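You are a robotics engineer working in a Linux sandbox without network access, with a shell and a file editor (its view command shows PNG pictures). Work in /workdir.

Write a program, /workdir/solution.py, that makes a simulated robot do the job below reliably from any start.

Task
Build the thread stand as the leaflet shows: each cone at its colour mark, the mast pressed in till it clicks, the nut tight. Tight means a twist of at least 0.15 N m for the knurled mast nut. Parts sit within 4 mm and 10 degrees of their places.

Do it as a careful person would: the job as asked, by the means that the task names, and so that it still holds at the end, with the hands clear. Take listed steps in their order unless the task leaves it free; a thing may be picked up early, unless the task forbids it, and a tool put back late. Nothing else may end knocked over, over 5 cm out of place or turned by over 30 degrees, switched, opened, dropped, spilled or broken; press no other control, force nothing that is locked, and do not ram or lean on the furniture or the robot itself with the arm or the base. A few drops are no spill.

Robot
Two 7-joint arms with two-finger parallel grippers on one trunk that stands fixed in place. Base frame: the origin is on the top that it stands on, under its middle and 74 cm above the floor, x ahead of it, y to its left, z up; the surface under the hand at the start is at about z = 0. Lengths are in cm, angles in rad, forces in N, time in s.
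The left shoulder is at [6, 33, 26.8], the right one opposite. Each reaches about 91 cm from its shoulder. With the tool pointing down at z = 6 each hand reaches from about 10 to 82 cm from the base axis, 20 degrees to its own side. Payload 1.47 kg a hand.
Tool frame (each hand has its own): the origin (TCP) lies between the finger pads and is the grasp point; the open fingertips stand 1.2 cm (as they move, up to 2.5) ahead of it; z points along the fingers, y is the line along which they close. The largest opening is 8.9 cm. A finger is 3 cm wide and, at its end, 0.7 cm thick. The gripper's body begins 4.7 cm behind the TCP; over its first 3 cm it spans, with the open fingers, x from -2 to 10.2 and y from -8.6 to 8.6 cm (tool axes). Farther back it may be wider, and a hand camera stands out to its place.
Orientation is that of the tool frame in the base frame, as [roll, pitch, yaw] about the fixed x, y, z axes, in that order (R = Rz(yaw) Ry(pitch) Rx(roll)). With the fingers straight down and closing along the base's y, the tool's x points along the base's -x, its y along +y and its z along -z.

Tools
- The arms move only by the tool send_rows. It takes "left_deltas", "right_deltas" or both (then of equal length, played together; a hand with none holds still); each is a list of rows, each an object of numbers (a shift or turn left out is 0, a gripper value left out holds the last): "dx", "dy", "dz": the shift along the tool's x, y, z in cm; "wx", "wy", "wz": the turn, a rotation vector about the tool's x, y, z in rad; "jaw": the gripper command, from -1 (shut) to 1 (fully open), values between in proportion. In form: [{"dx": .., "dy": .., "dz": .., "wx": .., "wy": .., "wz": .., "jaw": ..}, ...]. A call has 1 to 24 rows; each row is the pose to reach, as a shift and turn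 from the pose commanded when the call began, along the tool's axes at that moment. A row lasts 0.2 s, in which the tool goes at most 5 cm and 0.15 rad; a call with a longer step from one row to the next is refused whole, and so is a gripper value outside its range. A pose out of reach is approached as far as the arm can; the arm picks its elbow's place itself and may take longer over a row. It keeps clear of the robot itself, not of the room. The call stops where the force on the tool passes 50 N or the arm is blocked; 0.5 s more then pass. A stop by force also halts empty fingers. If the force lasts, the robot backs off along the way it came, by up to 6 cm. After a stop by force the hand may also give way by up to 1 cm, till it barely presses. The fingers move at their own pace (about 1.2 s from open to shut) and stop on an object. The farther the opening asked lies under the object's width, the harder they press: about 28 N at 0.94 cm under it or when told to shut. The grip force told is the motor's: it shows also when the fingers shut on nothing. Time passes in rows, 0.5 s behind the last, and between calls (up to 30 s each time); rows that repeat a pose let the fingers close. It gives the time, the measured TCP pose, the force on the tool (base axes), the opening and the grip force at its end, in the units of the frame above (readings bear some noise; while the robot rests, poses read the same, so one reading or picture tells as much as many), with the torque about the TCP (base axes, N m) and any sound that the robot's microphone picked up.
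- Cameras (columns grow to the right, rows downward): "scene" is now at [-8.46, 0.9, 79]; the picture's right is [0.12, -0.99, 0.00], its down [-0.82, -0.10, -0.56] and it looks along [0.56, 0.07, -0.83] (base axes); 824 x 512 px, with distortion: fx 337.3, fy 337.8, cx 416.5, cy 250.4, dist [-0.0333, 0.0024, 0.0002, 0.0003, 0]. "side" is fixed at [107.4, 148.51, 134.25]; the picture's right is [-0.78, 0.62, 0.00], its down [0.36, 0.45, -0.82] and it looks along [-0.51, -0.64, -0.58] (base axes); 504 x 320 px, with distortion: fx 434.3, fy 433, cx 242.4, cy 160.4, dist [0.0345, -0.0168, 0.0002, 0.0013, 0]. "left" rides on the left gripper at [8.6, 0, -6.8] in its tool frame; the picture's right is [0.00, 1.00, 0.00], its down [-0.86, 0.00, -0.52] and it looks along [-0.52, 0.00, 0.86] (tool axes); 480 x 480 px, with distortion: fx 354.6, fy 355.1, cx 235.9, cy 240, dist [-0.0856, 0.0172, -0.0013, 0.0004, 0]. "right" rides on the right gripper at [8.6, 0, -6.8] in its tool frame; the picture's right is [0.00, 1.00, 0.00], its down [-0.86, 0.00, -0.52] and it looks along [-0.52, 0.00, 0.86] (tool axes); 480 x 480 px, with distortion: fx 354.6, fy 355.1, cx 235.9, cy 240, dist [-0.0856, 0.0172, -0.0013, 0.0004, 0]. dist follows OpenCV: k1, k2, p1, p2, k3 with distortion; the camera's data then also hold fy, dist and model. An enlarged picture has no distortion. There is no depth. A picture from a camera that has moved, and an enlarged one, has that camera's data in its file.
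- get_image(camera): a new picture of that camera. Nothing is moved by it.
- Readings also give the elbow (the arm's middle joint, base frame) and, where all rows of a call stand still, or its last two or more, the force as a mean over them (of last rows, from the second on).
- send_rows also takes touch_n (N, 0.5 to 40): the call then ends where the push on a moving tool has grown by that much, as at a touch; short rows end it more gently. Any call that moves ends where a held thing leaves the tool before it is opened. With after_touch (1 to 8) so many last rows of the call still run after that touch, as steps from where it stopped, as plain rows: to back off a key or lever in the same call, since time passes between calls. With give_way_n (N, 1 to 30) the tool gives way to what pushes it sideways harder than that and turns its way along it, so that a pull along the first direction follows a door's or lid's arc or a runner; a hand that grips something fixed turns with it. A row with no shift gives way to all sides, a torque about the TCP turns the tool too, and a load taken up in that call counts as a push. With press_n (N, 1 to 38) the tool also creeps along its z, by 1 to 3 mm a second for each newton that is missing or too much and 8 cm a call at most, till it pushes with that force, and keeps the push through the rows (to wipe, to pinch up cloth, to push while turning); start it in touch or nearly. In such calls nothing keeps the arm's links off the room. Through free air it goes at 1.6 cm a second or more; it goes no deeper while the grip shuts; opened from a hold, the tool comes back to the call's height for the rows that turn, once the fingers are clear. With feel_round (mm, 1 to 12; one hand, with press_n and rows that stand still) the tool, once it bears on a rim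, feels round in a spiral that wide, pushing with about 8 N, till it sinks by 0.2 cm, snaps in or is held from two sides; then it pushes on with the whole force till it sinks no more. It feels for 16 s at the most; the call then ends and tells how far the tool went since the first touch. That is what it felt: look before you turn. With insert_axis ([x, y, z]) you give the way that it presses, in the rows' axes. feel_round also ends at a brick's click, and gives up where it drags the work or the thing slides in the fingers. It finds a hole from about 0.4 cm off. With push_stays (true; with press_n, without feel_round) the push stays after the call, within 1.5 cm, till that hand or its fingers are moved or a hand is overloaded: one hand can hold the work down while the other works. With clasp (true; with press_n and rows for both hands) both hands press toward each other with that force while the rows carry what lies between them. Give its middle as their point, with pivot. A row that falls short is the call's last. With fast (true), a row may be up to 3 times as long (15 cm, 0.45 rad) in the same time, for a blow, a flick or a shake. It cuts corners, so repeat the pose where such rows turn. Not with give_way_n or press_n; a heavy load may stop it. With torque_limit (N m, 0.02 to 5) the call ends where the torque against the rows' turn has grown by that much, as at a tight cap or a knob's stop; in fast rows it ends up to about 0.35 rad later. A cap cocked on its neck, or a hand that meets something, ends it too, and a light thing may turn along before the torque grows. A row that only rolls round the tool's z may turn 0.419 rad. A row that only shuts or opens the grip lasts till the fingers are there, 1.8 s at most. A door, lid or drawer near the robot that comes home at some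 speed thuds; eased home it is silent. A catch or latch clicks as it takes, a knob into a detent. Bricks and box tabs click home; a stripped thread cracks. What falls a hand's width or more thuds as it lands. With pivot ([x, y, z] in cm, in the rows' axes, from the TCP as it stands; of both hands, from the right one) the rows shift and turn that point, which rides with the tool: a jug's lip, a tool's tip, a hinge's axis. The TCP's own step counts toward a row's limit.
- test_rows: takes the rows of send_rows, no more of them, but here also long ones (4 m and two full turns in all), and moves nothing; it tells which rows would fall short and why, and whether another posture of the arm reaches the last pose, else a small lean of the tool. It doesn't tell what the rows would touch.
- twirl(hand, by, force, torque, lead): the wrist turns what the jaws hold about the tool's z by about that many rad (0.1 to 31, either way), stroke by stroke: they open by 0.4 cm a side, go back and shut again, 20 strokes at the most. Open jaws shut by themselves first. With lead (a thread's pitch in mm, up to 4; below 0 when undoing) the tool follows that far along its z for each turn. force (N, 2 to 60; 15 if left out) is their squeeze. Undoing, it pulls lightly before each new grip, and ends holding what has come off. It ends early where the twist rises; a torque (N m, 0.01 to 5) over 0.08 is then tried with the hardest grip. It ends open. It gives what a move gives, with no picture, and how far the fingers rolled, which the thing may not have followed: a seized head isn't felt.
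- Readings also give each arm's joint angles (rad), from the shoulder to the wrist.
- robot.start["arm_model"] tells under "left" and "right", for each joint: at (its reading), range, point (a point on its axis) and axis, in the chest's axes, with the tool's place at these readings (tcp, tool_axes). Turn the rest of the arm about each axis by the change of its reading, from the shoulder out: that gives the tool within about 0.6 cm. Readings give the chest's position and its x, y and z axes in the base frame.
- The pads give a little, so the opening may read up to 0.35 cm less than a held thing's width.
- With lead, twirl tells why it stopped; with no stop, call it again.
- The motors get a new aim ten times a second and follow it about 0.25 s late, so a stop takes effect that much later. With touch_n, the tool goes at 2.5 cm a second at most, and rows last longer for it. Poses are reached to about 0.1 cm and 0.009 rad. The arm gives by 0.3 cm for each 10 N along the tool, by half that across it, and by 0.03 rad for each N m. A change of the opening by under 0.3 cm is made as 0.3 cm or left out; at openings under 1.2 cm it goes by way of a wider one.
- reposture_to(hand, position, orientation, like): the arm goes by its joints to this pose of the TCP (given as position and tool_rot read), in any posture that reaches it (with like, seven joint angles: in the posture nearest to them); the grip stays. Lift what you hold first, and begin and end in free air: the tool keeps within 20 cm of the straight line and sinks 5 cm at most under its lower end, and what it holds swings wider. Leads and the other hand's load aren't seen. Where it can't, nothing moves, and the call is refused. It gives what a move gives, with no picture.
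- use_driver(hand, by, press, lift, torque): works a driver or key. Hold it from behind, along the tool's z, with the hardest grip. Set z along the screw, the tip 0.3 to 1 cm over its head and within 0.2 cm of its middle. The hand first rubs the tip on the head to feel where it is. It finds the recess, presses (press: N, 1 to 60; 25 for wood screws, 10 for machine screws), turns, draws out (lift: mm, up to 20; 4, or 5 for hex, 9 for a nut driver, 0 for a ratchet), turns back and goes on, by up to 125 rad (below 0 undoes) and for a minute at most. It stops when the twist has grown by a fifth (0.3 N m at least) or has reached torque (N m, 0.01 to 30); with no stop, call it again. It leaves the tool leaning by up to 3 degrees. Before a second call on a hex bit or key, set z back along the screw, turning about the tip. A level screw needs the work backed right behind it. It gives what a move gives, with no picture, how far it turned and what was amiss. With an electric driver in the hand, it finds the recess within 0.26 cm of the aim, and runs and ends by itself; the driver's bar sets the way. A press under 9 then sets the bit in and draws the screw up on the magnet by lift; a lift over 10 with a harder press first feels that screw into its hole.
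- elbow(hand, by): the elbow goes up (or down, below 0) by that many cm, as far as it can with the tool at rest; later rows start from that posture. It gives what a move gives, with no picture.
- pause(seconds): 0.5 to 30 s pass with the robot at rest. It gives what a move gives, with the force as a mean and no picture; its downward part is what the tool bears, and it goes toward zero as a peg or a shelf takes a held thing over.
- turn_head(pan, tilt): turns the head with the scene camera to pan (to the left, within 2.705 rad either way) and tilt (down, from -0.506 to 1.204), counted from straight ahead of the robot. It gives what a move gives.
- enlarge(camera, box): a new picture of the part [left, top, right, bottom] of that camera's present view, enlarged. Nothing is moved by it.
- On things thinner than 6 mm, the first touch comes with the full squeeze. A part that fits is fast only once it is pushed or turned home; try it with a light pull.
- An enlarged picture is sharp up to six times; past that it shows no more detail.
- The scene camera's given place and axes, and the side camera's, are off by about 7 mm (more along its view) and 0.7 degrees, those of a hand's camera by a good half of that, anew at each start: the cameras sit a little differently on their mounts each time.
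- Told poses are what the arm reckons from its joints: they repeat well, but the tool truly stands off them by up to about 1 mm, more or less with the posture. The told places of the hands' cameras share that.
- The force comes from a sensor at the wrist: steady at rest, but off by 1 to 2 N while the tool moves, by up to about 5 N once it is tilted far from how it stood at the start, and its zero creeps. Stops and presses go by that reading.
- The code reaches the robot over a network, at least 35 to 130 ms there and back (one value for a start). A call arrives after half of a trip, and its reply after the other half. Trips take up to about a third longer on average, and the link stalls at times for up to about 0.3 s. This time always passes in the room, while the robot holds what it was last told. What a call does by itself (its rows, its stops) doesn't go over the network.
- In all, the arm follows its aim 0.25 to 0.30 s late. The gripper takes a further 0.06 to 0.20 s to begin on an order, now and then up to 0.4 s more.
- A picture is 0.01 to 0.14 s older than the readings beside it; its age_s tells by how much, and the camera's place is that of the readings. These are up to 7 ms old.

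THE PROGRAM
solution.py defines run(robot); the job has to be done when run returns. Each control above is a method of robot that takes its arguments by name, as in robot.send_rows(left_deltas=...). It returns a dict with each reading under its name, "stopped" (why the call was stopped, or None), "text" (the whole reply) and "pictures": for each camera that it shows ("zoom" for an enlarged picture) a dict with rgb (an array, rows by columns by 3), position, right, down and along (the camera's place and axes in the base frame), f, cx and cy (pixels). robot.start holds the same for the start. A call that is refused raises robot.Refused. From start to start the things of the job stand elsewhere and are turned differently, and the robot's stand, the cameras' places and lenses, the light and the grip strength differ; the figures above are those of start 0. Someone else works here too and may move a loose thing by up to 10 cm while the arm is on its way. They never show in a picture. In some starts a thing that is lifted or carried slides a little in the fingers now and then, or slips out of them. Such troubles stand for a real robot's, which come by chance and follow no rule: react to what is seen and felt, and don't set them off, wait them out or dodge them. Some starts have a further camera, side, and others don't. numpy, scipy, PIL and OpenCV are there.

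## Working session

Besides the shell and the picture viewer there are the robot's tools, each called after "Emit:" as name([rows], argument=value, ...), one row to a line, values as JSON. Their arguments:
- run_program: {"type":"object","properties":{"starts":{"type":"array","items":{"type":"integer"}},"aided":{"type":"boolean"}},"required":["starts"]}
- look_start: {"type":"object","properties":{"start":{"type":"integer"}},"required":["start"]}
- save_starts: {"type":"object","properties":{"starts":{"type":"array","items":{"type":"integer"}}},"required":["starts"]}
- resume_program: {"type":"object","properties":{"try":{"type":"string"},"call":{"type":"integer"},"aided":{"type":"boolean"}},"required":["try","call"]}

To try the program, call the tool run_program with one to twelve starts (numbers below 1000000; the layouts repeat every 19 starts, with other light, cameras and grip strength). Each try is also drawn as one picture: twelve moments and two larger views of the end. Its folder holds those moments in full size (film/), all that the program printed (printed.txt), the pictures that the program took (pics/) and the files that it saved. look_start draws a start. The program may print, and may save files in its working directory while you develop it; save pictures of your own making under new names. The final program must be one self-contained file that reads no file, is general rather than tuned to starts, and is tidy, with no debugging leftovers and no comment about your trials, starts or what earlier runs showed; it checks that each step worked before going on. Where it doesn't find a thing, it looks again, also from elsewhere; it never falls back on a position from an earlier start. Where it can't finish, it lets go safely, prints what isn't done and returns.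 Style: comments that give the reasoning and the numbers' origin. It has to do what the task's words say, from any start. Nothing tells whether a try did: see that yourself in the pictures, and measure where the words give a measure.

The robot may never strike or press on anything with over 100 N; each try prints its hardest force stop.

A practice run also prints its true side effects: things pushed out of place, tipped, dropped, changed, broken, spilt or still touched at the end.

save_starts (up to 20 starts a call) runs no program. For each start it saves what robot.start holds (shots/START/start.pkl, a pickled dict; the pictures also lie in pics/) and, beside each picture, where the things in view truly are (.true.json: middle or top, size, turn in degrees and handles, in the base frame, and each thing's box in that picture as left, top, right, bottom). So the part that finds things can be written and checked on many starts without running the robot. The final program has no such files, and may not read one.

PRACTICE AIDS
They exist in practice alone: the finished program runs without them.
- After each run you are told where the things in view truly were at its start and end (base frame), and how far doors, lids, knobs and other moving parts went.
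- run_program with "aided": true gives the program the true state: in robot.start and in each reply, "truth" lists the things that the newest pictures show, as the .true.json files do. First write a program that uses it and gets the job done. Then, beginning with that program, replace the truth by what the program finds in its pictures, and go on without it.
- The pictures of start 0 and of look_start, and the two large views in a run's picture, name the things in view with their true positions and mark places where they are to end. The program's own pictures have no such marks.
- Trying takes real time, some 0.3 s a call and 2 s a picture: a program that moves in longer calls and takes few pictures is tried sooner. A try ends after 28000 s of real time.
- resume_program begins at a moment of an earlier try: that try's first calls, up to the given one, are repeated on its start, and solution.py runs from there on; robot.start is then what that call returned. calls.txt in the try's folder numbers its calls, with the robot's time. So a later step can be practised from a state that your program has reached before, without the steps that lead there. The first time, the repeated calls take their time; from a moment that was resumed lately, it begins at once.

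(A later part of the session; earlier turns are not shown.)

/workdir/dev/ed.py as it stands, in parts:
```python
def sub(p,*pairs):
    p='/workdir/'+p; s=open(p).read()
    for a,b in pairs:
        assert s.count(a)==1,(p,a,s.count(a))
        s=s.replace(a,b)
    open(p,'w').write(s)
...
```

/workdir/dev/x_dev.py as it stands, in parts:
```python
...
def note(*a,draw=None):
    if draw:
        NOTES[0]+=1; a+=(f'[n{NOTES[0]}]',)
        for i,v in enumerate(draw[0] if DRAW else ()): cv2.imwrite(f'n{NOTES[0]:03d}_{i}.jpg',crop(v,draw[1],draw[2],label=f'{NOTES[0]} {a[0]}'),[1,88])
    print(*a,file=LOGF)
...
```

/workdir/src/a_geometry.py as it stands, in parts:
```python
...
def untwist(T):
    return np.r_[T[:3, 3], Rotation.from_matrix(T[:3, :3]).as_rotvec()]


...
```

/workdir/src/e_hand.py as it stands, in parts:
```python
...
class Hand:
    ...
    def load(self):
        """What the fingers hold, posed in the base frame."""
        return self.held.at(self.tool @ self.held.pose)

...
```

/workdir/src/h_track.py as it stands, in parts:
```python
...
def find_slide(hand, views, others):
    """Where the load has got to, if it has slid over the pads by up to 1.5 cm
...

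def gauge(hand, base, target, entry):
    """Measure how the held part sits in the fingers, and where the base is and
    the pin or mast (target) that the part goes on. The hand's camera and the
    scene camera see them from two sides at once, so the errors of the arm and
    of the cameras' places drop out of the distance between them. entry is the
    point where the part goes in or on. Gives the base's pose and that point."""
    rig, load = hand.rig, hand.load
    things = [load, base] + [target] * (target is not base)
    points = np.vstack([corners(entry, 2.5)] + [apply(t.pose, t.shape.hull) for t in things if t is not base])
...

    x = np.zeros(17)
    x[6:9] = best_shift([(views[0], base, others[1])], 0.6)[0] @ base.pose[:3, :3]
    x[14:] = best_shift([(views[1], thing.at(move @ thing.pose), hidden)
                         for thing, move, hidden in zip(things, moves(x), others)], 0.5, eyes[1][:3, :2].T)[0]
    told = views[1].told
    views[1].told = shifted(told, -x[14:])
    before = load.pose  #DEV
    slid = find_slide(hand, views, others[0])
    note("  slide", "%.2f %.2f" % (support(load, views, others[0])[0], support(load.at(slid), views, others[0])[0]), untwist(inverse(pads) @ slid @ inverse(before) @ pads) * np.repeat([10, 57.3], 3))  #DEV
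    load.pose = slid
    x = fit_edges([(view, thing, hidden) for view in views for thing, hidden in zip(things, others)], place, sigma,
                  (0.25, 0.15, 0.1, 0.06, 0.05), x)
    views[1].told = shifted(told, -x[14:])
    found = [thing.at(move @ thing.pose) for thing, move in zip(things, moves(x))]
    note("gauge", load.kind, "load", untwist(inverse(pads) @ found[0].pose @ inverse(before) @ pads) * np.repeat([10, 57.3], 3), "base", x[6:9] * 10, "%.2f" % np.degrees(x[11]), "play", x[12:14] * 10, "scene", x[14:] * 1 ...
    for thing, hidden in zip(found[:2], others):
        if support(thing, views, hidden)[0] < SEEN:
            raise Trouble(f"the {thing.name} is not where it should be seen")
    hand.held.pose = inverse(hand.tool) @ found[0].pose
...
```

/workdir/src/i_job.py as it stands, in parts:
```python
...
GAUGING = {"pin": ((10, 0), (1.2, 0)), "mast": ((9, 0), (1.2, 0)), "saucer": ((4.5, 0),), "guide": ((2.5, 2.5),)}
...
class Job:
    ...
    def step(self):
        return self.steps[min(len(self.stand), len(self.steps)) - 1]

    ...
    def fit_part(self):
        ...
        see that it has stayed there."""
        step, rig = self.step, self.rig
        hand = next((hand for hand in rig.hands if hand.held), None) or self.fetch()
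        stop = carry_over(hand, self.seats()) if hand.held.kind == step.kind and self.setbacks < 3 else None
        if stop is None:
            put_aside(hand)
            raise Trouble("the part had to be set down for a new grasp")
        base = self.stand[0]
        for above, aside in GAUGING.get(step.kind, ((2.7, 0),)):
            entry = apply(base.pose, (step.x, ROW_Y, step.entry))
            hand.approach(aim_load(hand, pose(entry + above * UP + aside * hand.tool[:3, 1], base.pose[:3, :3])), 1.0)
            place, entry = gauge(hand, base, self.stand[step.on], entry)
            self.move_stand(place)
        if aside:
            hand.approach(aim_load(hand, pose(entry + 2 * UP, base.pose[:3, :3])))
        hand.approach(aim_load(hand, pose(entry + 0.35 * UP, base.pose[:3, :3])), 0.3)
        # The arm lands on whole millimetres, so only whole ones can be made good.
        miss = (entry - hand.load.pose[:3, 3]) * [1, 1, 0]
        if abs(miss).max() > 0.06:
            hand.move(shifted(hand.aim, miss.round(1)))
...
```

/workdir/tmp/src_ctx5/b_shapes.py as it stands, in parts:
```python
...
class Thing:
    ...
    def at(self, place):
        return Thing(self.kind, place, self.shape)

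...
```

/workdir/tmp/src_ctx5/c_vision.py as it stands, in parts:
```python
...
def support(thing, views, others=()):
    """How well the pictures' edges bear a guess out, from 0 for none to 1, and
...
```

```bash
cd /workdir && cat src/e_hand.py
```

```text
# ---------------------------------------------------------------------------
# Moving an arm and taking pictures.
# ---------------------------------------------------------------------------

FREE_AIR = 2.0         # gap kept in moves by the joints, whose path is known only roughly
# The robot's own fixed parts: the two shoulders' pillars and the head's pole.
FIXTURES = [Thing("pillar", pose((6, y, 0)), Shape(tubes=[Tube(0, 27, 6.5, 6.5, 0)])) for y in (33, -33)] \
    + [Thing("pole", pose((-4, 0, 0)), Shape(tubes=[Tube(0, 90, 8, 8, 0)]))]
# No loose part is taller than a pin in its cup. Hands and loads travel above
# that height everywhere, since a thing may have been moved unseen.
CLUTTER = Thing("clutter", pose((50, 0, 0)), Shape(boxes=[Box((44, 140, 10.3), (0, 0, 5.15))]))
CRUISE = 10.3 + FREE_AIR + 0.2


class Trouble(Exception):
    """A step went otherwise than planned; the text tells how."""


class Refusal(Trouble):
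    """The robot refused a call, so nothing has moved."""


class Hand:
    def __init__(self, rig, name):
        self.rig, self.name = rig, name
        self.model = ArmModel(rig.last, name)
        self.mount = np.zeros(6)
        self.camera = inverse(self.tool) @ View(rig.last["pictures"][name], self.mount).told
        self.held = None                 # what the fingers hold, posed in the tool frame
        self.held_width = 0.0
        # The arm follows the commanded pose in steps of 1 mm and 0.009 rad. Moves
        # are reckoned from that pose, since the readings would add their rounding.
        self.aim = self.tool
        self.free_height = 0.0           # the tool's height before it went down among things

    @property
    def other(self):
        return next(hand for hand in self.rig.hands if hand is not self)

    def reading(self, what):
        return np.array(self.rig.last[f"{self.name}_{what}"], float)

    @property
    def tool(self):
        return pose(self.reading("position"), Rotation.from_euler("xyz", self.reading("tool_rot")).as_matrix())

    @property
    def joints(self):
        return self.reading("joint angles")

    @property
    def opening(self):
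        return float(self.reading("gripper_width"))

    @property
    def load(self):
        """What the fingers hold, posed in the base frame."""
        return self.held.at(self.tool @ self.held.pose)

    def rough_balls(self):
        return np.vstack([self.model.links(self.joints)[1][0], carried(self.tool, ROUGH_GRIPPER)])

    def end_balls(self):
        balls = gripper_balls(self.opening)
        if self.held is None:
            return balls
        points = apply(self.held.pose, self.held.shape.points)
        return np.vstack([balls, np.c_[points, np.full(len(points), 0.1)]])

    def clearance(self, joints, end_balls=None, other_arm=True):
        """For rows of joint angles, the gaps of the links' balls to the room
        and to the robot itself and, for a travel, those of gripper and load."""
        tools, links = self.model.links(joints)
        things = list(self.rig.things)
        if end_balls is not None:
            things += [CLUTTER] + ([self.other.load] if self.other.held else [])
        body = np.concatenate([links, carried(tools, ROUGH_GRIPPER)], 1)
        # The balls run from the shoulder (0 to 5) over the forearm (to 14) and
        # the wrist (from 17) to the gripper (the last eight).
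        found = [gaps(links, things), gaps(body[:, 6:], FIXTURES, -np.inf),
                 gaps_between(body[:, 17:], body[:, :6]), gaps_between(body[:, -7:], body[:, 6:15])]
        if other_arm:
            found.append(gaps_between(body, self.other.rough_balls()) - 2)
        if end_balls is not None:
            ends = carried(tools, end_balls)
            found += [gaps(ends, things + FIXTURES), gaps_between(ends[:, ::3], body[:, :13])]
        return np.concatenate(found, 1)

    def limit_shoulder(self):
        """The shoulder's housing bulges toward the leaflet and may not get past
        its corner, so the first joint's range is made to end there."""
        swing = np.zeros((80, 7))
        swing[:, 0] = np.linspace(self.joints[0], self.model.limits[0, 0], 80)
        blocked = gaps(self.model.links(swing)[1][:, :3], self.rig.things).min(1) < FREE_AIR
        if blocked.any():
            self.model.limits[0, 0] = swing[blocked.argmax(), 0] - 0.1

    def posture(self, tools):
        """The easiest way to hold the tool at these poses one after the other
        without a change of posture: its cost, and the joints for each pose."""
        families = []
        for tool in tools:
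            found = self.model.postures(tool)
            found = found[self.model.strain(found) < 8]
            if not len(found):
                return np.inf, None
            families.append(found)
        chains, cost = [families[0]], self.model.strain(families[0])
        for family in families[1:]:
            apart = np.linalg.norm(chains[0][:, None] - family, axis=2)
            chains.append(family[apart.argmin(1)])
            cost = np.maximum(cost, self.model.strain(chains[-1])) + 4 * np.maximum(apart.min(1) - 0.6, 0) ** 2
        cost = cost + 0.05 * np.linalg.norm(chains[-1] - self.joints, axis=1)
        order = np.argsort(cost)
        for some in (order[:1], order[1::4]):
            if len(some):
                picked = np.stack([chain[some] for chain in chains], 1)
                gap = self.clearance(picked.reshape(-1, 7), other_arm=False).reshape(len(some), -1).min(1)
                total = np.where(gap > FREE_AIR + 0.2, cost[some] + 0.3 * np.maximum(4 - gap, 0) ** 2, np.inf)
                if total.min() <= cost[some].min() + 0.1:
                    break
        return total.min(), picked[total.argmin()]

    def route(self, goal):
        """Postures that lead to the goal through free air. Where the straight
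        way in the joints is blocked, the shortest chain over raised and
        scattered postures is sought, testing only the links that it needs."""
        start, ends = self.joints, self.end_balls()
        # What is close at either end may stay nearly as close on the way.
        need = np.minimum(FREE_AIR, self.clearance([start, goal], ends).min(0) - 0.2)

        def passable(a, b):
            steps = int(abs(b - a).sum() / 0.03) + 3
            return (self.clearance(np.linspace(a, b, steps), ends) >= need).all()

        if passable(start, goal):
            return [goal]
        nodes = [start, goal]
        for q in (start, goal, (start + goal) / 2):
            nodes += [self.model.raised(q, rise) for rise in (5, 11, 20)]
        dice = np.random.default_rng(0)
        for spread in (0.3, 0.6, 1.0):
            scattered = start + dice.random((150, 1)) * (goal - start) + dice.normal(0, spread, (150, 7))
            scattered = scattered[self.model.strain(scattered) < 8]
            nodes += list(scattered[self.clearance(scattered, ends).min(1) > FREE_AIR][:25])
            lengths = np.linalg.norm(np.array(nodes)[:, None] - nodes, axis=2) + 0.2
            tested = set()
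            for _ in range(150):
                before = dijkstra(lengths, indices=0, return_predecessors=True)[1]
                if before[1] < 0:
                    break
                chain = [1]
                while chain[0] != 0:
                    chain.insert(0, before[chain[0]])
                for a, b in zip(chain, chain[1:]):
                    if (a, b) not in tested and not passable(nodes[a], nodes[b]):
                        lengths[a, b] = lengths[b, a] = 0
                        break
                    tested.add((a, b))
                else:
                    return [nodes[i] for i in chain[1:]]
        raise Trouble(f"the {self.name} arm has no free way")

    def follow(self, legs):
        """Go from posture to posture. The robot keeps the tool within 20 cm of
        the straight line and 5 cm under its lower end, so each leg is cut till
        it stays well inside that and is followed as it was planned. A leg that
        the robot refuses is cut too, since it is stricter with a load."""
        for _ in range(100):
            if not legs:
                return
            start, q = self.joints, legs[0]
            tools = self.model.links(np.linspace(start, q, 15))[0]
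            places, tool = tools[:, :3, 3], tools[-1]
            stray = np.linalg.norm(places - np.linspace(places[0], places[-1], 15), axis=1).max()
            legs.insert(0, (start + q) / 2)
            if stray > 12 or places[:, 2].min() < places[[0, -1], 2].min() - 3:
                continue
            try:
                reply = self.rig.call("reposture_to", hand=self.name, position=places[-1].tolist(), like=q.tolist(),
                                      orientation=Rotation.from_matrix(tool[:3, :3]).as_euler("xyz").tolist())
            except Refusal:
                if abs(q - start).max() < 0.2:
                    raise
                continue
            legs, self.free_height = legs[2:], tool[2, 3]
            self.arrived(tool)
            if reply["stopped"]:
                self.free_height = self.aim[2, 3] + 3
                raise Trouble(f"the {self.name} arm was stopped on its way: {reply['stopped']}")
        raise Trouble(f"the {self.name} arm doesn't follow its way")

    def travel(self, goal):
        """Go through free air to a posture. Where the robot refuses even a
        short leg, the way is laid higher, with its ends straight up and down."""
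        heights = self.aim[2, 3], self.model.tool(goal)[2, 3]
        for extra in (0, 5, 12):
            if extra and self.aim[2, 3] < heights[0] + extra:
                self.rise(heights[0] + extra - self.aim[2, 3], 1.5)
            with suppress(Refusal):
                self.follow(self.route(self.model.raised(goal, extra) if extra else goal))
                if extra:
                    self.approach(self.model.tool(goal))
                self.free_height = heights[1]
                return
        raise Trouble(f"the robot finds no way for the {self.name} arm")

    def arrived(self, aim):
        """Take note of a move. A stop or a press leaves the commanded pose
        unknown; it is then taken from the readings. Fingers that have lost
        their load go on to 1 cm under its width."""
        off = untwist(inverse(aim) @ self.tool)
        self.aim = aim if np.linalg.norm(off[:3]) < 0.17 and np.linalg.norm(off[3:]) < 0.013 else self.tool
        if self.aim is not aim: note("   aim reset", 10 * off[:3], 1000 * off[3:])  #DEV
        if self.held is not None and self.opening < self.held_width - 0.55:
            lost, self.held = self.load, None
            self.rig.traces.append(lost.middle)
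            raise Trouble(f"the {lost.name} slipped out of the {self.name} hand")

    def send(self, steps, opening=None, **options):
        """One call of send_rows; steps are shifts and turns in the tool frame."""
        rows = [dict(zip(("dx", "dy", "dz", "wx", "wy", "wz"), map(float, step))) for step in steps]
        if opening is not None:
            rows[0]["jaw"] = float(np.clip(2 * opening / FULL_OPENING - 1, -1, 1))
        reply, way = self.rig.call("send_rows", **{f"{self.name}_deltas": rows}, **options), np.array(steps[-1])
        if reply["stopped"]:
            way *= np.clip(undo(self.aim, self.tool[:3, 3]) @ way[:3] / (way[:3] @ way[:3] + 1e-9), 0, 1)
        self.arrived(self.aim @ twist(way))
        return reply

    def move(self, goal, pace=2.5, **touch):
        """Go straight to a tool pose, by pace cm a row. With touch_n the move
        may end at a touch, and tells whether it did."""
        way = untwist(inverse(self.aim) @ goal)
        if not np.linalg.norm(way[:3]) < 30:
            raise Trouble("a straight move that long was not planned")
        for count in range(int(max(np.linalg.norm(way[:3]) / pace, np.linalg.norm(way[3:]) / 0.1)) + 1, 0, -24):
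            way = untwist(inverse(self.aim) @ goal)
            stopped = self.send([way * (i + 1) / count for i in range(min(count, 24))], **touch)["stopped"]
            if stopped and not touch:
                raise Trouble(f"the {self.name} hand was stopped: {stopped}")
            if stopped:
                return True
        return False

    def approach(self, goal, pace=0.5):
        """Go among things, where nothing should be met. The force reading errs
        by up to 2 N in a move, so 5 N is a sure touch."""
        if self.move(goal, pace, touch_n=5):
            raise Trouble(f"the {self.name} hand met something")

    def rise(self, by, pace, **touch):
        """Go straight up, or down where by is below 0."""
        return self.move(shifted(self.aim, by * UP), pace, **touch)

    def withdraw(self):
        """Back up into free air, slowly while still close to things."""
        for most, pace in ((2, 0.5), (25, 1.5)):
            if self.free_height > self.aim[2, 3] + 0.3:
                self.rise(min(self.free_height - self.aim[2, 3], most), pace)

    def set_opening(self, opening):
        self.send([np.zeros(6)], opening)

    def look(self, points=None):
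        """A picture of this hand's camera, enlarged round the points if given."""
        return self.rig.look(self.name, self.mount, points)

    def view_from(self, target, distance, earlier=()):
        """Bring the camera to where it sees the target from that distance: an
        easy posture, with a line of sight and a roll unlike the earlier views'."""
        options = []
        for heading, lean in itertools.product(np.arange(12) * TAU / 12, (0.0, 0.3, 0.55, 0.85)):
            turn = spin(2, heading) @ spin(1, -lean) @ DOWN @ spin(2, np.pi / 2)
            tool = pose(target - distance * turn[:, 2], turn) @ inverse(self.camera)
            if gaps(carried(tool, self.end_balls()), self.rig.things + [CLUTTER]).min() < FREE_AIR + 0.2:
                continue
            cost, chain = self.posture([tool])
            for view in earlier:
                cost += 3 * np.exp(-(angle_between(turn[:, 2], view.eye[:3, 2]) / 0.45) ** 2)
                cost += 2 * np.exp(-(angle_between(turn[:, 0], view.eye[:3, 0]) / 0.9) ** 2)
            if np.isfinite(cost) and self.clearance(chain).min() > FREE_AIR:
                options.append((cost + 2 * (lean - 0.4) ** 2, chain[0]))
        for _, joints in sorted(options, key=lambda option: option[0])[:4]:
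            try:
                return self.travel(joints)
            except Trouble as trouble:
                print(trouble)
        raise Trouble(f"the {self.name} camera can't be brought to look there")

    def park(self):
        """Out to its own side, clear of the other arm and the scene camera's view."""
        place = np.array([26, 60 * np.sign(self.model.shoulder[1]), 36])
        if np.linalg.norm(self.tool[:3, 3] - place) > 1:
            plans = [self.posture([pose(place, spin(2, a) @ DOWN)]) for a in np.arange(8) * TAU / 8]
            self.travel(min(plans, key=lambda plan: plan[0])[1][0])


class Rig:
    """The robot, its newest readings, and the things known to be around it."""

    def __init__(self, robot):
        self.robot, self.last = robot, robot.start
        self.hands = [Hand(self, name) for name in ("left", "right")]
        self.scene_mount = np.zeros(6)
        self.things = []
        self.traces = []         # where things were last known that have gone since
        self.sounds = ""
        self.at_rest = True
        self.first_view = self.view("scene", robot.start["pictures"]["scene"], self.scene_mount)

    def replace(self, old, new):
        self.things[self.things.index(old)] = new
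        return new

    def forget(self, thing):
        self.things.remove(thing)
        self.traces.append(thing.middle)

    @contextmanager
    def supposing(self, old, new):
        """For planning: the things as they would be with one of them moved."""
        self.replace(old, new)
        try:
            yield
        finally:
            self.replace(new, old)

    def call(self, name, **arguments):
        try:
            reply = getattr(self.robot, name)(**arguments)
        except self.robot.Refused as refusal:
            raise Refusal(f"{name} was refused: {refusal}") from None
        self.sounds += str(reply.get("heard") or "")
        if "time_s" in reply:
            self.last, self.at_rest = reply, name == "pause"
        return reply

    def view(self, camera, picture, mount):
        """A picture with whatever of the robot may hide things in it."""
        view, balls = View(picture, mount, [t for t in self.things if t.kind == "leaflet"]), []
        for hand in self.hands:
            gripper = gripper_balls(hand.opening) + [0, 0, 0, 0.12]
            if hand.name == camera:
                balls.append(carried(hand.tool, gripper[gripper[:, 2] > -5]))
                # The hand is steered by the tool's readings, so its camera is placed by them too.
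                view.told[:3, 3] = hand.tool[:3, 3] - view.told[:3, :3] @ inverse(hand.camera)[:3, 3]
            else:
                balls += [carried(hand.tool, gripper), hand.model.links(hand.joints)[1][0]]
        view.balls = np.vstack(balls)
        return view

    def look(self, camera, mount, points=None):
        if not self.at_rest:
            # The arm still creeps by half a millimetre just after a move.
            self.call("pause", seconds=0.6)
        if points is not None:
            whole = self.unenlarged(camera, mount)
            pixels, size = whole.project(points), np.array(whole.rgb.shape[1::-1])
            low, high = np.clip(pixels.min(0), 0, size), np.clip(pixels.max(0), 0, size)
            # Enlarging shows more detail up to six times, and keeps the picture's shape.
            half = size * max(((high - low) / size).max(), 1 / 6) / 2
            if half[0] < 0.45 * size[0]:
                middle = np.clip((low + high) / 2, half, size - half)
                box = np.r_[middle - half, middle + half].round().astype(int).tolist()
                return self.view(camera, self.call("enlarge", camera=camera, box=box)["pictures"]["zoom"], mount)
        return self.view(camera, self.call("get_image", camera=camera)["pictures"][camera], mount)

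    def unenlarged(self, camera, mount):
        """The camera as it stands now, for aiming an enlargement."""
        view = View(self.robot.start["pictures"][camera], mount)
        for hand in self.hands:
            if hand.name == camera:
                view.told = hand.tool @ hand.camera
        return view
```

```bash
cd /workdir && cat src/g_plan.py && cat dev/build.py dev/x_dev.py dev/lg.sh dev/ed.py
```

```text
# ---------------------------------------------------------------------------
# Choosing grasps. A hand always comes straight down to a grasp or a seat and
# leaves straight up, so a lying part is stood up by a grasp that leans.
# ---------------------------------------------------------------------------

Grasp = namedtuple("Grasp", "cost tool width")            # tool is posed in the part's frame
Stop = namedtuple("Stop", "cost part tool hover joints")       # joints hold the tool at hover
Plan = namedtuple("Plan", "cost hand grasp pick seats")

# For each part: the stretch of its z that the pads may hold, and the heights
# on it that they aim at.
HOLDS = {
    "pin": ((0, 9), (7.3, 4.5)),
    "saucer": ((0, 1.2), (0.75,)),
    "holder": ((0, 3.4), (1.7, 2.5)),
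    **{colour: ((0.72, 7.5), (5.2, 3.8)) for colour in CONE_COLOURS},
    "mast": ((0, 16.5), (14.5, 12.5, 8.5)),
    "guide": ((0, 1.0), (0.35,)),
    "nut": ((0.8, 2.0), (1.2, 1.45, 1.0)),
}
# Points of a pad (across it, back from the tip) that may meet such a height.
# Those near a corner let a leaning finger hold what lies close to the table.
PAD_POINTS = ((0, 1.4), (0, 0.85), (0, 0.55), (0, 0.33), (0.7, 0.6), (-0.7, 0.6), (-1.05, 0.7),
              (0.8, 0.36), (-0.8, 0.36))
LEAST_PLAY = 0.8       # the open jaws exceed a part's width by this much at least
EASY = 3.0             # about the cost of a carry with room all round and the hand leaning by 45 degrees


@lru_cache(maxsize=None)
def grasps(kind):
    """Grasps that close square to the part's z, at every lean about the line
    along which they close. A short part that lies in a corner can also be taken
    by its two ends, to be laid down elsewhere."""
    shape, ((low, high), heights), found = SHAPES[kind], HOLDS[kind], []
    levels, across = np.arange(low + 0.025, high, 0.05), np.arange(0, 3, 0.02)
    for facing in spin(2, [0, np.pi / 2] if kind == "mast" else [0]):
        solid = shape.distance(levels[:, None, None] * UP + across[:, None] * facing[:, 1]) <= 0.005
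        widths = 2 * (solid * across).max(1)
        for lean, height, (x, back) in itertools.product(np.arange(-11, 13) * np.pi / 12, heights, PAD_POINTS):
            turn = facing @ spin(1, lean) @ DOWN
            # How deep inside the 3 by 4 cm pad each level of the part lies.
            on_pad = (levels - height)[:, None] * turn[2] + [x, 0, -back]
            inside = np.minimum(np.minimum(1.55 - abs(on_pad[:, 0]), -0.1 - on_pad[:, 2]), 4.1 + on_pad[:, 2])
            width = widths[inside > 0].max()
            tool = pose(height * UP - turn @ [x, 0, finger_reach(width) - back], turn)
            hold = min(0.05 * np.clip(inside, 0, 0.6).sum(), 1.2)
            if gaps(carried(tool, gripper_balls(width + LEAST_PLAY)), [Thing(kind, pose())], -np.inf).min() > 0.25:
                found.append(Grasp(0.5 / (hold + 0.05) + 0.1 * heights.index(height), tool, width))
    if kind in ("holder", "nut"):
        length, turn = np.ptp(shape.hull[:, 2]), spin(0, np.pi / 2)
        for x, back in itertools.product((0, 0.6, -0.6, 1.1, -1.1), (0.7, 0.35, 0.05, -0.2)):
            tool = pose(shape.middle - turn @ [x, 0, finger_reach(length) - back], turn)
            found.append(Grasp(1.5 + 0.3 * abs(x) - back, tool, length))
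    return found


def alike(thing):
    """Turns about its z that leave a part looking the same. For a round part
    that lies, one of them puts its y level."""
    if thing.shape.boxes:
        return np.array([pose(turn=spin(2, angle)) for angle in (0, np.pi)])
    level = np.arctan2(thing.pose[2, 1], thing.pose[2, 0]) if abs(thing.axis[2]) < 0.999 else 0.0
    return np.array([pose(turn=spin(2, level + angle)) for angle in np.arange(24) * TAU / 24])


def lean_cost(tools):
    """An upright hand is the most exact and sees best; a level one costs 2."""
    lean = np.arccos(np.clip(-tools[..., 2, 2], -1, 1))
    return np.where(lean < 1.6, 0.8 * lean ** 2, np.inf)


def room(tools, opening, things, floor=-np.inf, rises=(0, 0.7, 1.5, 3, 4.5, 6, 8)):
    """For each tool pose, the gripper's least gap on its way straight up."""
    balls = carried(tools, gripper_balls(opening))
    return np.min([gaps(balls + [0, 0, rise, 0], things, floor).min(-1) for rise in rises], 0)


def best_stop(hand, part, grasp, limit=np.inf, steady=False):
    """Of all alike ways to hold a part with this grasp where it is, the one
    with the most room and the easiest posture, or if steady, with little turn
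    from how the hand stands; None if it costs over the limit."""
    flat = [thing for thing in hand.rig.things if thing.kind in BEARERS]
    solid = [thing for thing in hand.rig.things if thing.kind not in BEARERS and thing is not part]
    tools, wide = part.pose @ alike(part) @ grasp.tool, grasp.width + LEAST_PLAY
    cost = lean_cost(tools)
    if steady:
        cost = cost + Rotation.from_matrix(hand.tool[:3, :3].T @ tools[:, :3, :3]).magnitude()
    else:
        # With the hand's camera on the far side, the fingers leave the scene
        # camera a free view, and the two see the part from opposite sides.
        cost = cost + 0.25 * (1 - tools[:, :3, 0] @ unit(part.middle * [1, 1, 0]))
    # Heights are known best, so the fingers may come closest to what bears the
    # part. They reach farthest when shut.
    for least, ample, way in ((0.12, 0.25, (grasp.width, flat, 0, [0])), (0.12, 0.25, (wide, flat, 0, [0])),
                              (0.15, 0.9, (wide, solid))):
        tools, cost = tools[cost < limit], cost[cost < limit]
        if not len(tools):
            return None
        gap = room(tools, *way)
        cost = cost + np.where(gap < least, np.inf, np.clip((ample - gap) / (ample - least), 0, 1) ** 2)

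    best = None
    for i in np.argsort(cost):
        if cost[i] >= limit:
            break
        # Up there the load clears the clutter, and the empty fingers the part.
        fingers, heights = (carried(tools[i], gripper_balls(wide)) @ [0, 0, 1, -1]).min(), specks(part)[:, 2]
        lift = max(CRUISE - min(fingers, heights.min()), heights.max() + FREE_AIR + 0.2 - fingers, 5.0)
        hover = shifted(tools[i], lift * UP)
        strain, chain = hand.posture([tools[i], between(tools[i], hover, 0.5), hover])
        if cost[i] + 0.4 * strain < limit:
            best = Stop(cost[i] + 0.4 * strain, part, tools[i], hover, chain[-1])
            limit = best.cost - 0.05
    return best


def best_seat(hand, seats, grasp, limit=np.inf):
    """The best stop for letting go at any of the seats (extra cost, part)."""
    best = None
    for extra, seat in seats:
        stop = best_stop(hand, seat, grasp, limit - extra)
        if stop is not None:
            best = stop._replace(cost=stop.cost + extra)
            limit = best.cost
    return best


def plan_carry(hands, part, seats, picks):
    """The cheapest way to take a part and set it at one of the seats without a
    new grasp, or None. picks keeps what was worked out for taking this part."""
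    options = []
    for number, grasp in enumerate(grasps(part.kind)):
        leans = [lean_cost(thing.pose @ alike(thing) @ grasp.tool).min() for thing in (part, seats[0][1])]
        options.append((grasp.cost + sum(leans), number, grasp))
    best, limit = None, 8.0
    for bound, number, grasp in sorted(options):
        # Postures always cost something, and a slightly better plan isn't worth the search.
        if bound + 0.4 > limit:
            break
        for hand in hands:
            if (hand, number) not in picks:
                picks[hand, number] = best_stop(hand, part, grasp)
            pick = picks[hand, number]
            seat = pick and best_seat(hand, seats, grasp, limit - grasp.cost - pick.cost)
            if seat:
                limit = grasp.cost + pick.cost + seat.cost
                best = Plan(limit, hand, grasp, pick, seats)
    return best


def free_spots(part, things):
    """Level places with room all round, in easy reach of both arms first."""
    others = [thing for thing in things if thing is not part]
    places = table_grid(1.5)
    places = places[(places[:, 0] > 33) & (places[:, 0] < 63) & (abs(places[:, 1]) < 55)]
    heights = ground_height(places[:, None] + (part.shape.radius + 1.5) * AROUND, others)
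    places[:, 2] = heights.max(1)
    places = places[(np.ptp(heights, axis=1) < 0.1) & (places[:, 2] < BOARD_TOP + 0.1)]
    space = np.min([thing.distance(places + 1.5 * UP) for thing in others if thing.kind != "board"], 0)
    merit = np.minimum(space, 9) - 0.07 * abs(places[:, 1]) - 0.15 * abs(places[:, 0] - 47)
    merit[space < part.shape.radius + 1.5] = -np.inf
    spots = []
    while len(spots) < 4 and np.isfinite(merit).any():
        spots.append(places[merit.argmax()])
        merit[np.linalg.norm(places - spots[-1], axis=1) < 9] = -np.inf
    return spots


def resting_seats(part, spot, standing):
    """The part standing at a spot, or lying there in several headings. Each way
    is a list of seats: a leaning finger may reach the table just before it."""
    taper = next(((t.r0 - t.r1) / (t.z1 - t.z0) for t in part.shape.tubes[:1]), 0.0)
    turns = [np.eye(3)] if standing else spin(2, np.arange(8) * TAU / 8) @ spin(0, np.pi / 2 + taper)
    if part.kind == "guide":
        turns = spin(2, np.arange(4) * np.pi / 4)
    ways = []
    for turn in turns:
        place = pose(spot - turn @ part.shape.middle, turn)
        place = shifted(place, (spot[2] - apply(place, part.shape.hull)[:, 2].min()) * UP)
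        ways.append([(0.0, part.at(place)), (0.8, part.at(shifted(place, 0.35 * UP)))])
    return ways


def resting_places(part, things):
    """Seats on the table: standing if the part stands firmly, else lying."""
    ways = [True] * (part.kind not in ("pin", "mast")) + [False] * (part.kind not in ("saucer", "guide"))
    return [rest for spot in free_spots(part, things) for standing in ways for rest in resting_seats(part, spot, standing)]


def plan_detour(rig, part, seats):
    """A carry to a free spot, from where another grasp reaches the seats."""
    picks = {}
    for rest in resting_places(part, rig.things):
        if plan := plan_carry(rig.hands, part, rest, picks):
            with rig.supposing(part, rest[0][1]):
                if plan_carry(rig.hands, rest[0][1], seats, {}):
                    return plan
    return None


def plan_next(rig, parts, seats, loose):
    """The next carry that brings one of the parts toward the seats. Where no
    single grasp will do, the part is first set down at a free spot. Where none
    can be got at, a loose neighbour is moved out of the way."""
    plans = []
    for part in parts:
        plans += filter(None, [plan_carry(rig.hands, part, seats, {})])
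        if plans and plans[-1].cost < EASY:
            break
    if plans:
        return min(plans, key=lambda plan: plan.cost)
    for part in parts:
        if plan := plan_detour(rig, part, seats):
            return plan
    spans = [(min(part.distance(specks(thing)[:, :3]).min() for part in parts), thing) for thing in loose if thing not in parts]
    for span, thing in sorted(spans, key=lambda pair: pair[0]):
        picks = {}
        for rest in resting_places(thing, rig.things) if span < 5 else ():
            if plan := plan_carry(rig.hands, thing, rest, picks):
                return plan
    raise Trouble(f"no grasp brings the {parts[0].name} to its place")
import glob,sys,pickle,re
# usage: build.py [--from RUN NAME] [dev/experiment.py ...]  -> solution.py ; no args = final build
args=sys.argv[1:]; state=None
def tape(run):
    f=open(glob.glob(f'/workdir/runs/{int(run):03d}_*/tape.pkl')[0],'rb')
    while True:
        try: yield pickle.load(f)
        except EOFError: return
if args[:1]==['--from']:
    state=[e[2] for e in tape(args[1]) if e[:2]==('state',args[2])][-1]; print('resume at call',state['calls'],'time',state['time']); args=args[3:]
text=''.join(open(f).read() for f in sorted(glob.glob('/workdir/src/*.py')))
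if args: text+=f"\n\nSTATE={state!r}\n"+"".join("\n\n"+open(f).read() for f in ["/workdir/dev/x_dev.py"]+[a for a in args if a!="dev"])
else: text=re.sub(r'.*#DEV\n','',text)
open('/workdir/solution.py','w').write(text)
compile(text,'solution.py','exec')
print(text.count('\n'),'lines')
import pickle, time, base64, os
np.set_printoptions(precision=2,suppress=True,linewidth=250,legacy='1.25')
LOGF=open('log.txt','w',buffering=1); CALLS=[0]; NOTES=[0]; DRAW=True
def crop(view,things,others=(),size=480,label=''):
    k=size/view.rgb.shape[0]; A=np.array([[k,0,.5*k-.5],[0,k,.5*k-.5]]); w=int(view.rgb.shape[1]*k)
    if len(things)<6: A[0,2]-=(w-size)/2; w=size
    im=cv2.warpAffine(view.rgb[...,::-1].astype(np.uint8),A,(w,size),flags=cv2.INTER_CUBIC)
    for t in things:
        if not view.inside(view.project(apply(t.pose,t.shape.hull))).any(): continue
        e=view.edges(t,[o for o in hiders(t,list(things)+list(others)) if np.linalg.norm(o.middle-t.middle)<o.shape.radius+t.shape.radius+3])
        for p in view.project(apply(t.pose,e[:,:3]))@A[:,:2].T+A[:,2]: cv2.circle(im,tuple((p*16).round().astype(int)),12 if len(things)<6 else 8,(255,255,0),-1,cv2.LINE_AA,4)
    cv2.putText(im,str(label),(3,16),0,0.55,(0,0,255),2); return im
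def note(*a,draw=None):
    if draw:
        NOTES[0]+=1; a+=(f'[n{NOTES[0]}]',)
        for i,v in enumerate(draw[0] if DRAW else ()): cv2.imwrite(f'n{NOTES[0]:03d}_{i}.jpg',crop(v,draw[1],draw[2],label=f'{NOTES[0]} {a[0]}'),[1,88])
    print(*a,file=LOGF)
def packed(r):
    r=dict(r); r['pictures']={c:dict(p,rgb=cv2.imencode('.png',np.asarray(p['rgb'],np.uint8))[1].tobytes()) for c,p in (r.get('pictures') or {}).items()}; return r
class Taped:
    def __init__(s,robot):
        s.robot=robot; s.start=robot.start; s.Refused=robot.Refused; s.f=open('tape.pkl','wb'); s.put('start',{},packed(robot.start))
    def put(s,*e): pickle.dump(e,s.f); s.f.flush()
    def __getattr__(s,name):
        def call(**k):
            s.n=s.__dict__.get('n',0)+1
            if s.n>2500 or time.process_time()>2500 or time.time()-T0>4500: note('CALL CAP'); os._exit(3)
            try: r=getattr(s.robot,name)(**k)
            except s.Refused as e: s.put(name,k,str(e)); note('   REFUSED',name,e); raise
            s.put(name,k,packed(r)); CALLS[0]+=1
            if name not in ('pause','enlarge','get_image','reposture_to') or r.get('stopped') or r.get('heard'):
                h=k.get('hand') or ('left' if 'left_deltas' in k else 'right'); rows=k.get(h+'_deltas',[{}]); A=np.array
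                extra=[l for l in r['text'].split('\n') if not l.startswith(('left_','right_','time_s','chest','head pan','stopped','right joints allow','left joints allow'))]
                note('   #%d %.1fs'%(CALLS[0],r['time_s']),h[0],name[:5],len(rows),A(list(rows[-1].values())[:3]),{a:b for a,b in k.items() if not a.endswith('deltas') and a not in('hand','like','position','orientation','insert_axis')} or '','p',A(r[h+'_position']),'F',A(r[h+'_wrist_force']),'w',r[h+'_gripper_width'],r[h+'_grip_force'],(r.get('stopped') or '').replace('the force on the tool changed by as much as was asked; the commanded pose now lies on the row\'s line, as far along as the tool got','TOUCH'),*extra)
            return r
        return call
T0=time.time()
def plain(x): return x.tolist() if isinstance(x,np.ndarray) else x
def state_of(job):
    rig=job.rig; st=rig.robot.start
    return dict(start={'arm_model':st['arm_model'],'chest position':plain(st['chest position']),'pictures':{c:{k:(list(v.shape) if k=='rgb' else plain(v)) for k,v in p.items()} for c,p in st['pictures'].items()}},
        hands=[dict(mount=h.mount.tolist(),camera=h.camera.tolist(),limits=h.model.limits.tolist(),held=h.held and (h.held.kind,h.held.pose.tolist()),aim=h.aim.tolist(),plain=dict(held_width=float(h.held_width),free_height=float(h.free_height))) for h in rig.hands],scene=rig.scene_mount.tolist(),
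        things=[(t.kind,t.pose.tolist()) for t in rig.things],stand=[rig.things.index(t) for t in job.stand],calls=CALLS[0],time=rig.last['time_s'],
        steps=[tuple(s) for s in job.steps],job={k:v for k,v in vars(job).items() if type(v) in (int,bool,float)},rig=dict(sounds=rig.sounds,at_rest=rig.at_rest),traces=[plain(t) for t in rig.traces])
def checkpoint(job,name):
    job.rig.robot.put('state',name,state_of(job)); note('== checkpoint',name,'call',CALLS[0],'t',job.rig.last['time_s'],'cpu %.0f'%time.process_time(),'real %.0f'%(time.time()-T0))
def restored(robot,S):
    st=dict(robot.start); st.update(S['start']); st['pictures']={c:dict(p,rgb=np.zeros(p['rgb'],np.uint8)) for c,p in S['start']['pictures'].items()}; robot.start=st
    job=Job(robot); rig=job.rig; job.steps=[Step(*s) for s in S.get("steps",job.steps)]; rig.scene_mount[:]=S['scene']; CALLS[0]=S['calls']; rig.at_rest=False
    for h,s in zip(rig.hands,S['hands']):
        h.mount[:]=s['mount']; h.camera=np.array(s['camera']); h.model.limits=np.array(s['limits']); h.held=s['held'] and Thing(s['held'][0],np.array(s['held'][1]))
        vars(h).update(s.get('plain',{})); h.aim=np.array(s.get('aim',h.aim))
    rig.things=[Thing(k,twist(untwist(np.array(p)))) for k,p in S['things']]; job.stand=[rig.things[i] for i in S['stand']]
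    vars(job).update(S.get('job',{})); vars(rig).update(S.get('rig',{})); rig.traces=[np.array(t) for t in S.get('traces',[])]
    return job
def begin(robot):
    robot=Taped(robot)
    return restored(robot,STATE) if STATE else Job(robot)
def ending(job):
    r=job.rig.robot.get_image(camera='scene')
    if job.stand: note('END base',job.stand[0].middle,'sounds',job.rig.sounds)
def run(robot):
    job=begin(robot); job.build(); job.finish(); checkpoint(job,'end')
#!/bin/bash
# usage: lg.sh RUN  -> condensed log
f=$(ls /workdir/runs/$(printf %03d $1)_*/log.txt)
for x in $f; do echo "##### $x"; grep -v "aim reset\|confirm" $x | awk '/^   #/{ if ($0 ~ /leant|blocked|out of reach|heard/) print substr($0,1,260); next} {print substr($0,1,200)}'; done
def sub(p,*pairs):
    p='/workdir/'+p; s=open(p).read()
    for a,b in pairs:
        assert s.count(a)==1,(p,a,s.count(a))
        s=s.replace(a,b)
    open(p,'w').write(s)
def redo(p,name,text):
    """replace the top-level def or method `name` by text"""
    import re
    p='/workdir/'+p; s=open(p).read()
    m=re.search(r'^( *)def '+name+r'\(.*?(?=\n+(?:\1[^\s\)]|[^\s\)])|\n*\Z)',s,re.S|re.M); assert m,name
    open(p,'w').write(s[:m.start()]+text.strip('\n')+s[m.end():])
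```

```bash
cd /workdir && cp -r src tmp/src_ctx6 && python3 - <<'E'
exec(open('dev/ed.py').read())
sub('src/h_track.py',
("def gauge(hand, base, target, entry):","def gauge(hand, base, target, entry, again):"),
("""    point where the part goes in or on. Gives the base's pose and that point.\"\"\"""",
"""    point where the part goes in or on; again tells that the part has just been
    measured. Gives the base's pose and that point.\"\"\""""),
("""    slid = find_slide(hand, views, others[0])
    note("  slide", "%.2f %.2f" % (support(load, views, others[0])[0], support(load.at(slid), views, others[0])[0]), untwist(inverse(pads) @ slid @ inverse(before) @ pads) * np.repeat([10, 57.3], 3))  #DEV
    load.pose = slid
""","""    # So wide a search gains up to 0.06 of edge support by mere chance.
    slid = load.at(find_slide(hand, views, others[0]))
    note("  slide", "%.2f %.2f" % (support(load, views, others[0])[0], support(slid, views, others[0])[0]), untwist(inverse(pads) @ slid.pose @ inverse(before) @ pads) * np.repeat([10, 57.3], 3))  #DEV
    if support(slid, views, others[0])[0] > support(load, views, others[0])[0] + (0.08 if again else 0):
        load.pose = slid.pose
    elif again:
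        sigma[:6] /= 4
"""))
sub('src/i_job.py',
("""        for above, aside in GAUGING.get(step.kind, ((2.7, 0),)):""","""        for again, (above, aside) in enumerate(GAUGING.get(step.kind, ((2.7, 0),))):"""),
("gauge(hand, base, self.stand[step.on], entry)","gauge(hand, base, self.stand[step.on], entry, again)"))
E
cat dev/replay.py; grep -n "slide" runs/019*/log.txt | head
```

```text
# usage: replay.py RUN CKPT.. : runs the action after each checkpoint on the taped replies, with the current src
import sys
exec(open('/workdir/dev/core.py').read())
_crop=crop
os.makedirs('/workdir/runs/999_replay',exist_ok=True); os.chdir('/workdir/runs/999_replay')
STATE=None; exec(open('/workdir/dev/x_dev.py').read())
class End(BaseException): pass
def unpacked(r):
    r=dict(r); r['pictures']={c:dict(p,rgb=cv2.imdecode(np.frombuffer(p['rgb'],np.uint8),1)) for c,p in r['pictures'].items()}; return r
class Replay:
    class Refused(Exception): pass
    def __init__(s,T,i):
        s.T,s.i=T,i+1; s.start=dict(next(e[2] for e in T[i::-1] if e[0]!='state' and not isinstance(e[2],str) and 'time_s' in e[2]),pictures={})
        if i<=1: s.start=unpacked(T[0][2])
    def put(s,*a): pass
    def __getattr__(s,name):
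        def call(**k):
            j=s.i; pic=name in('enlarge','get_image')
            while j<len(s.T) and s.T[j][0]!='state':
                e=s.T[j]; ispic=e[0] in('enlarge','get_image')
                if not isinstance(e[2],str) and (e[0]==name or pic and ispic) and (not pic or e[1]['camera']==k['camera']):
                    # skip moves that the tape has beyond this one, up to the picture
                    s.i=j+1; r=unpacked(e[2])
                    if pic: p=list(r['pictures'].values())[0]; r['pictures']={'zoom':p,k['camera']:p}
                    return r
                if ispic and not pic: return dict(unpacked(next(e[2] for e in s.T[s.i-1::-1] if e[0]!='state' and not isinstance(e[2],str) and 'time_s' in e[2])),stopped=None)
                j+=1
            raise End
        return call
def job_at(T,name):
    i=[n for n,e in enumerate(T) if e[:2]==('state',name)][-1]; robot=Replay(T,i)
    job=Job(robot) if i<=1 else restored(robot,T[i][2]); return job
if __name__=='__main__':
    T=list(tape(int(sys.argv[1]))); LOGF=sys.stdout
    for name in sys.argv[2:]:
        job=job_at(T,name); print('==',name)
        try: job.next_action()()
        except End: print('(end of tape)')
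        except Trouble as t: print('TROUBLE',t)
```

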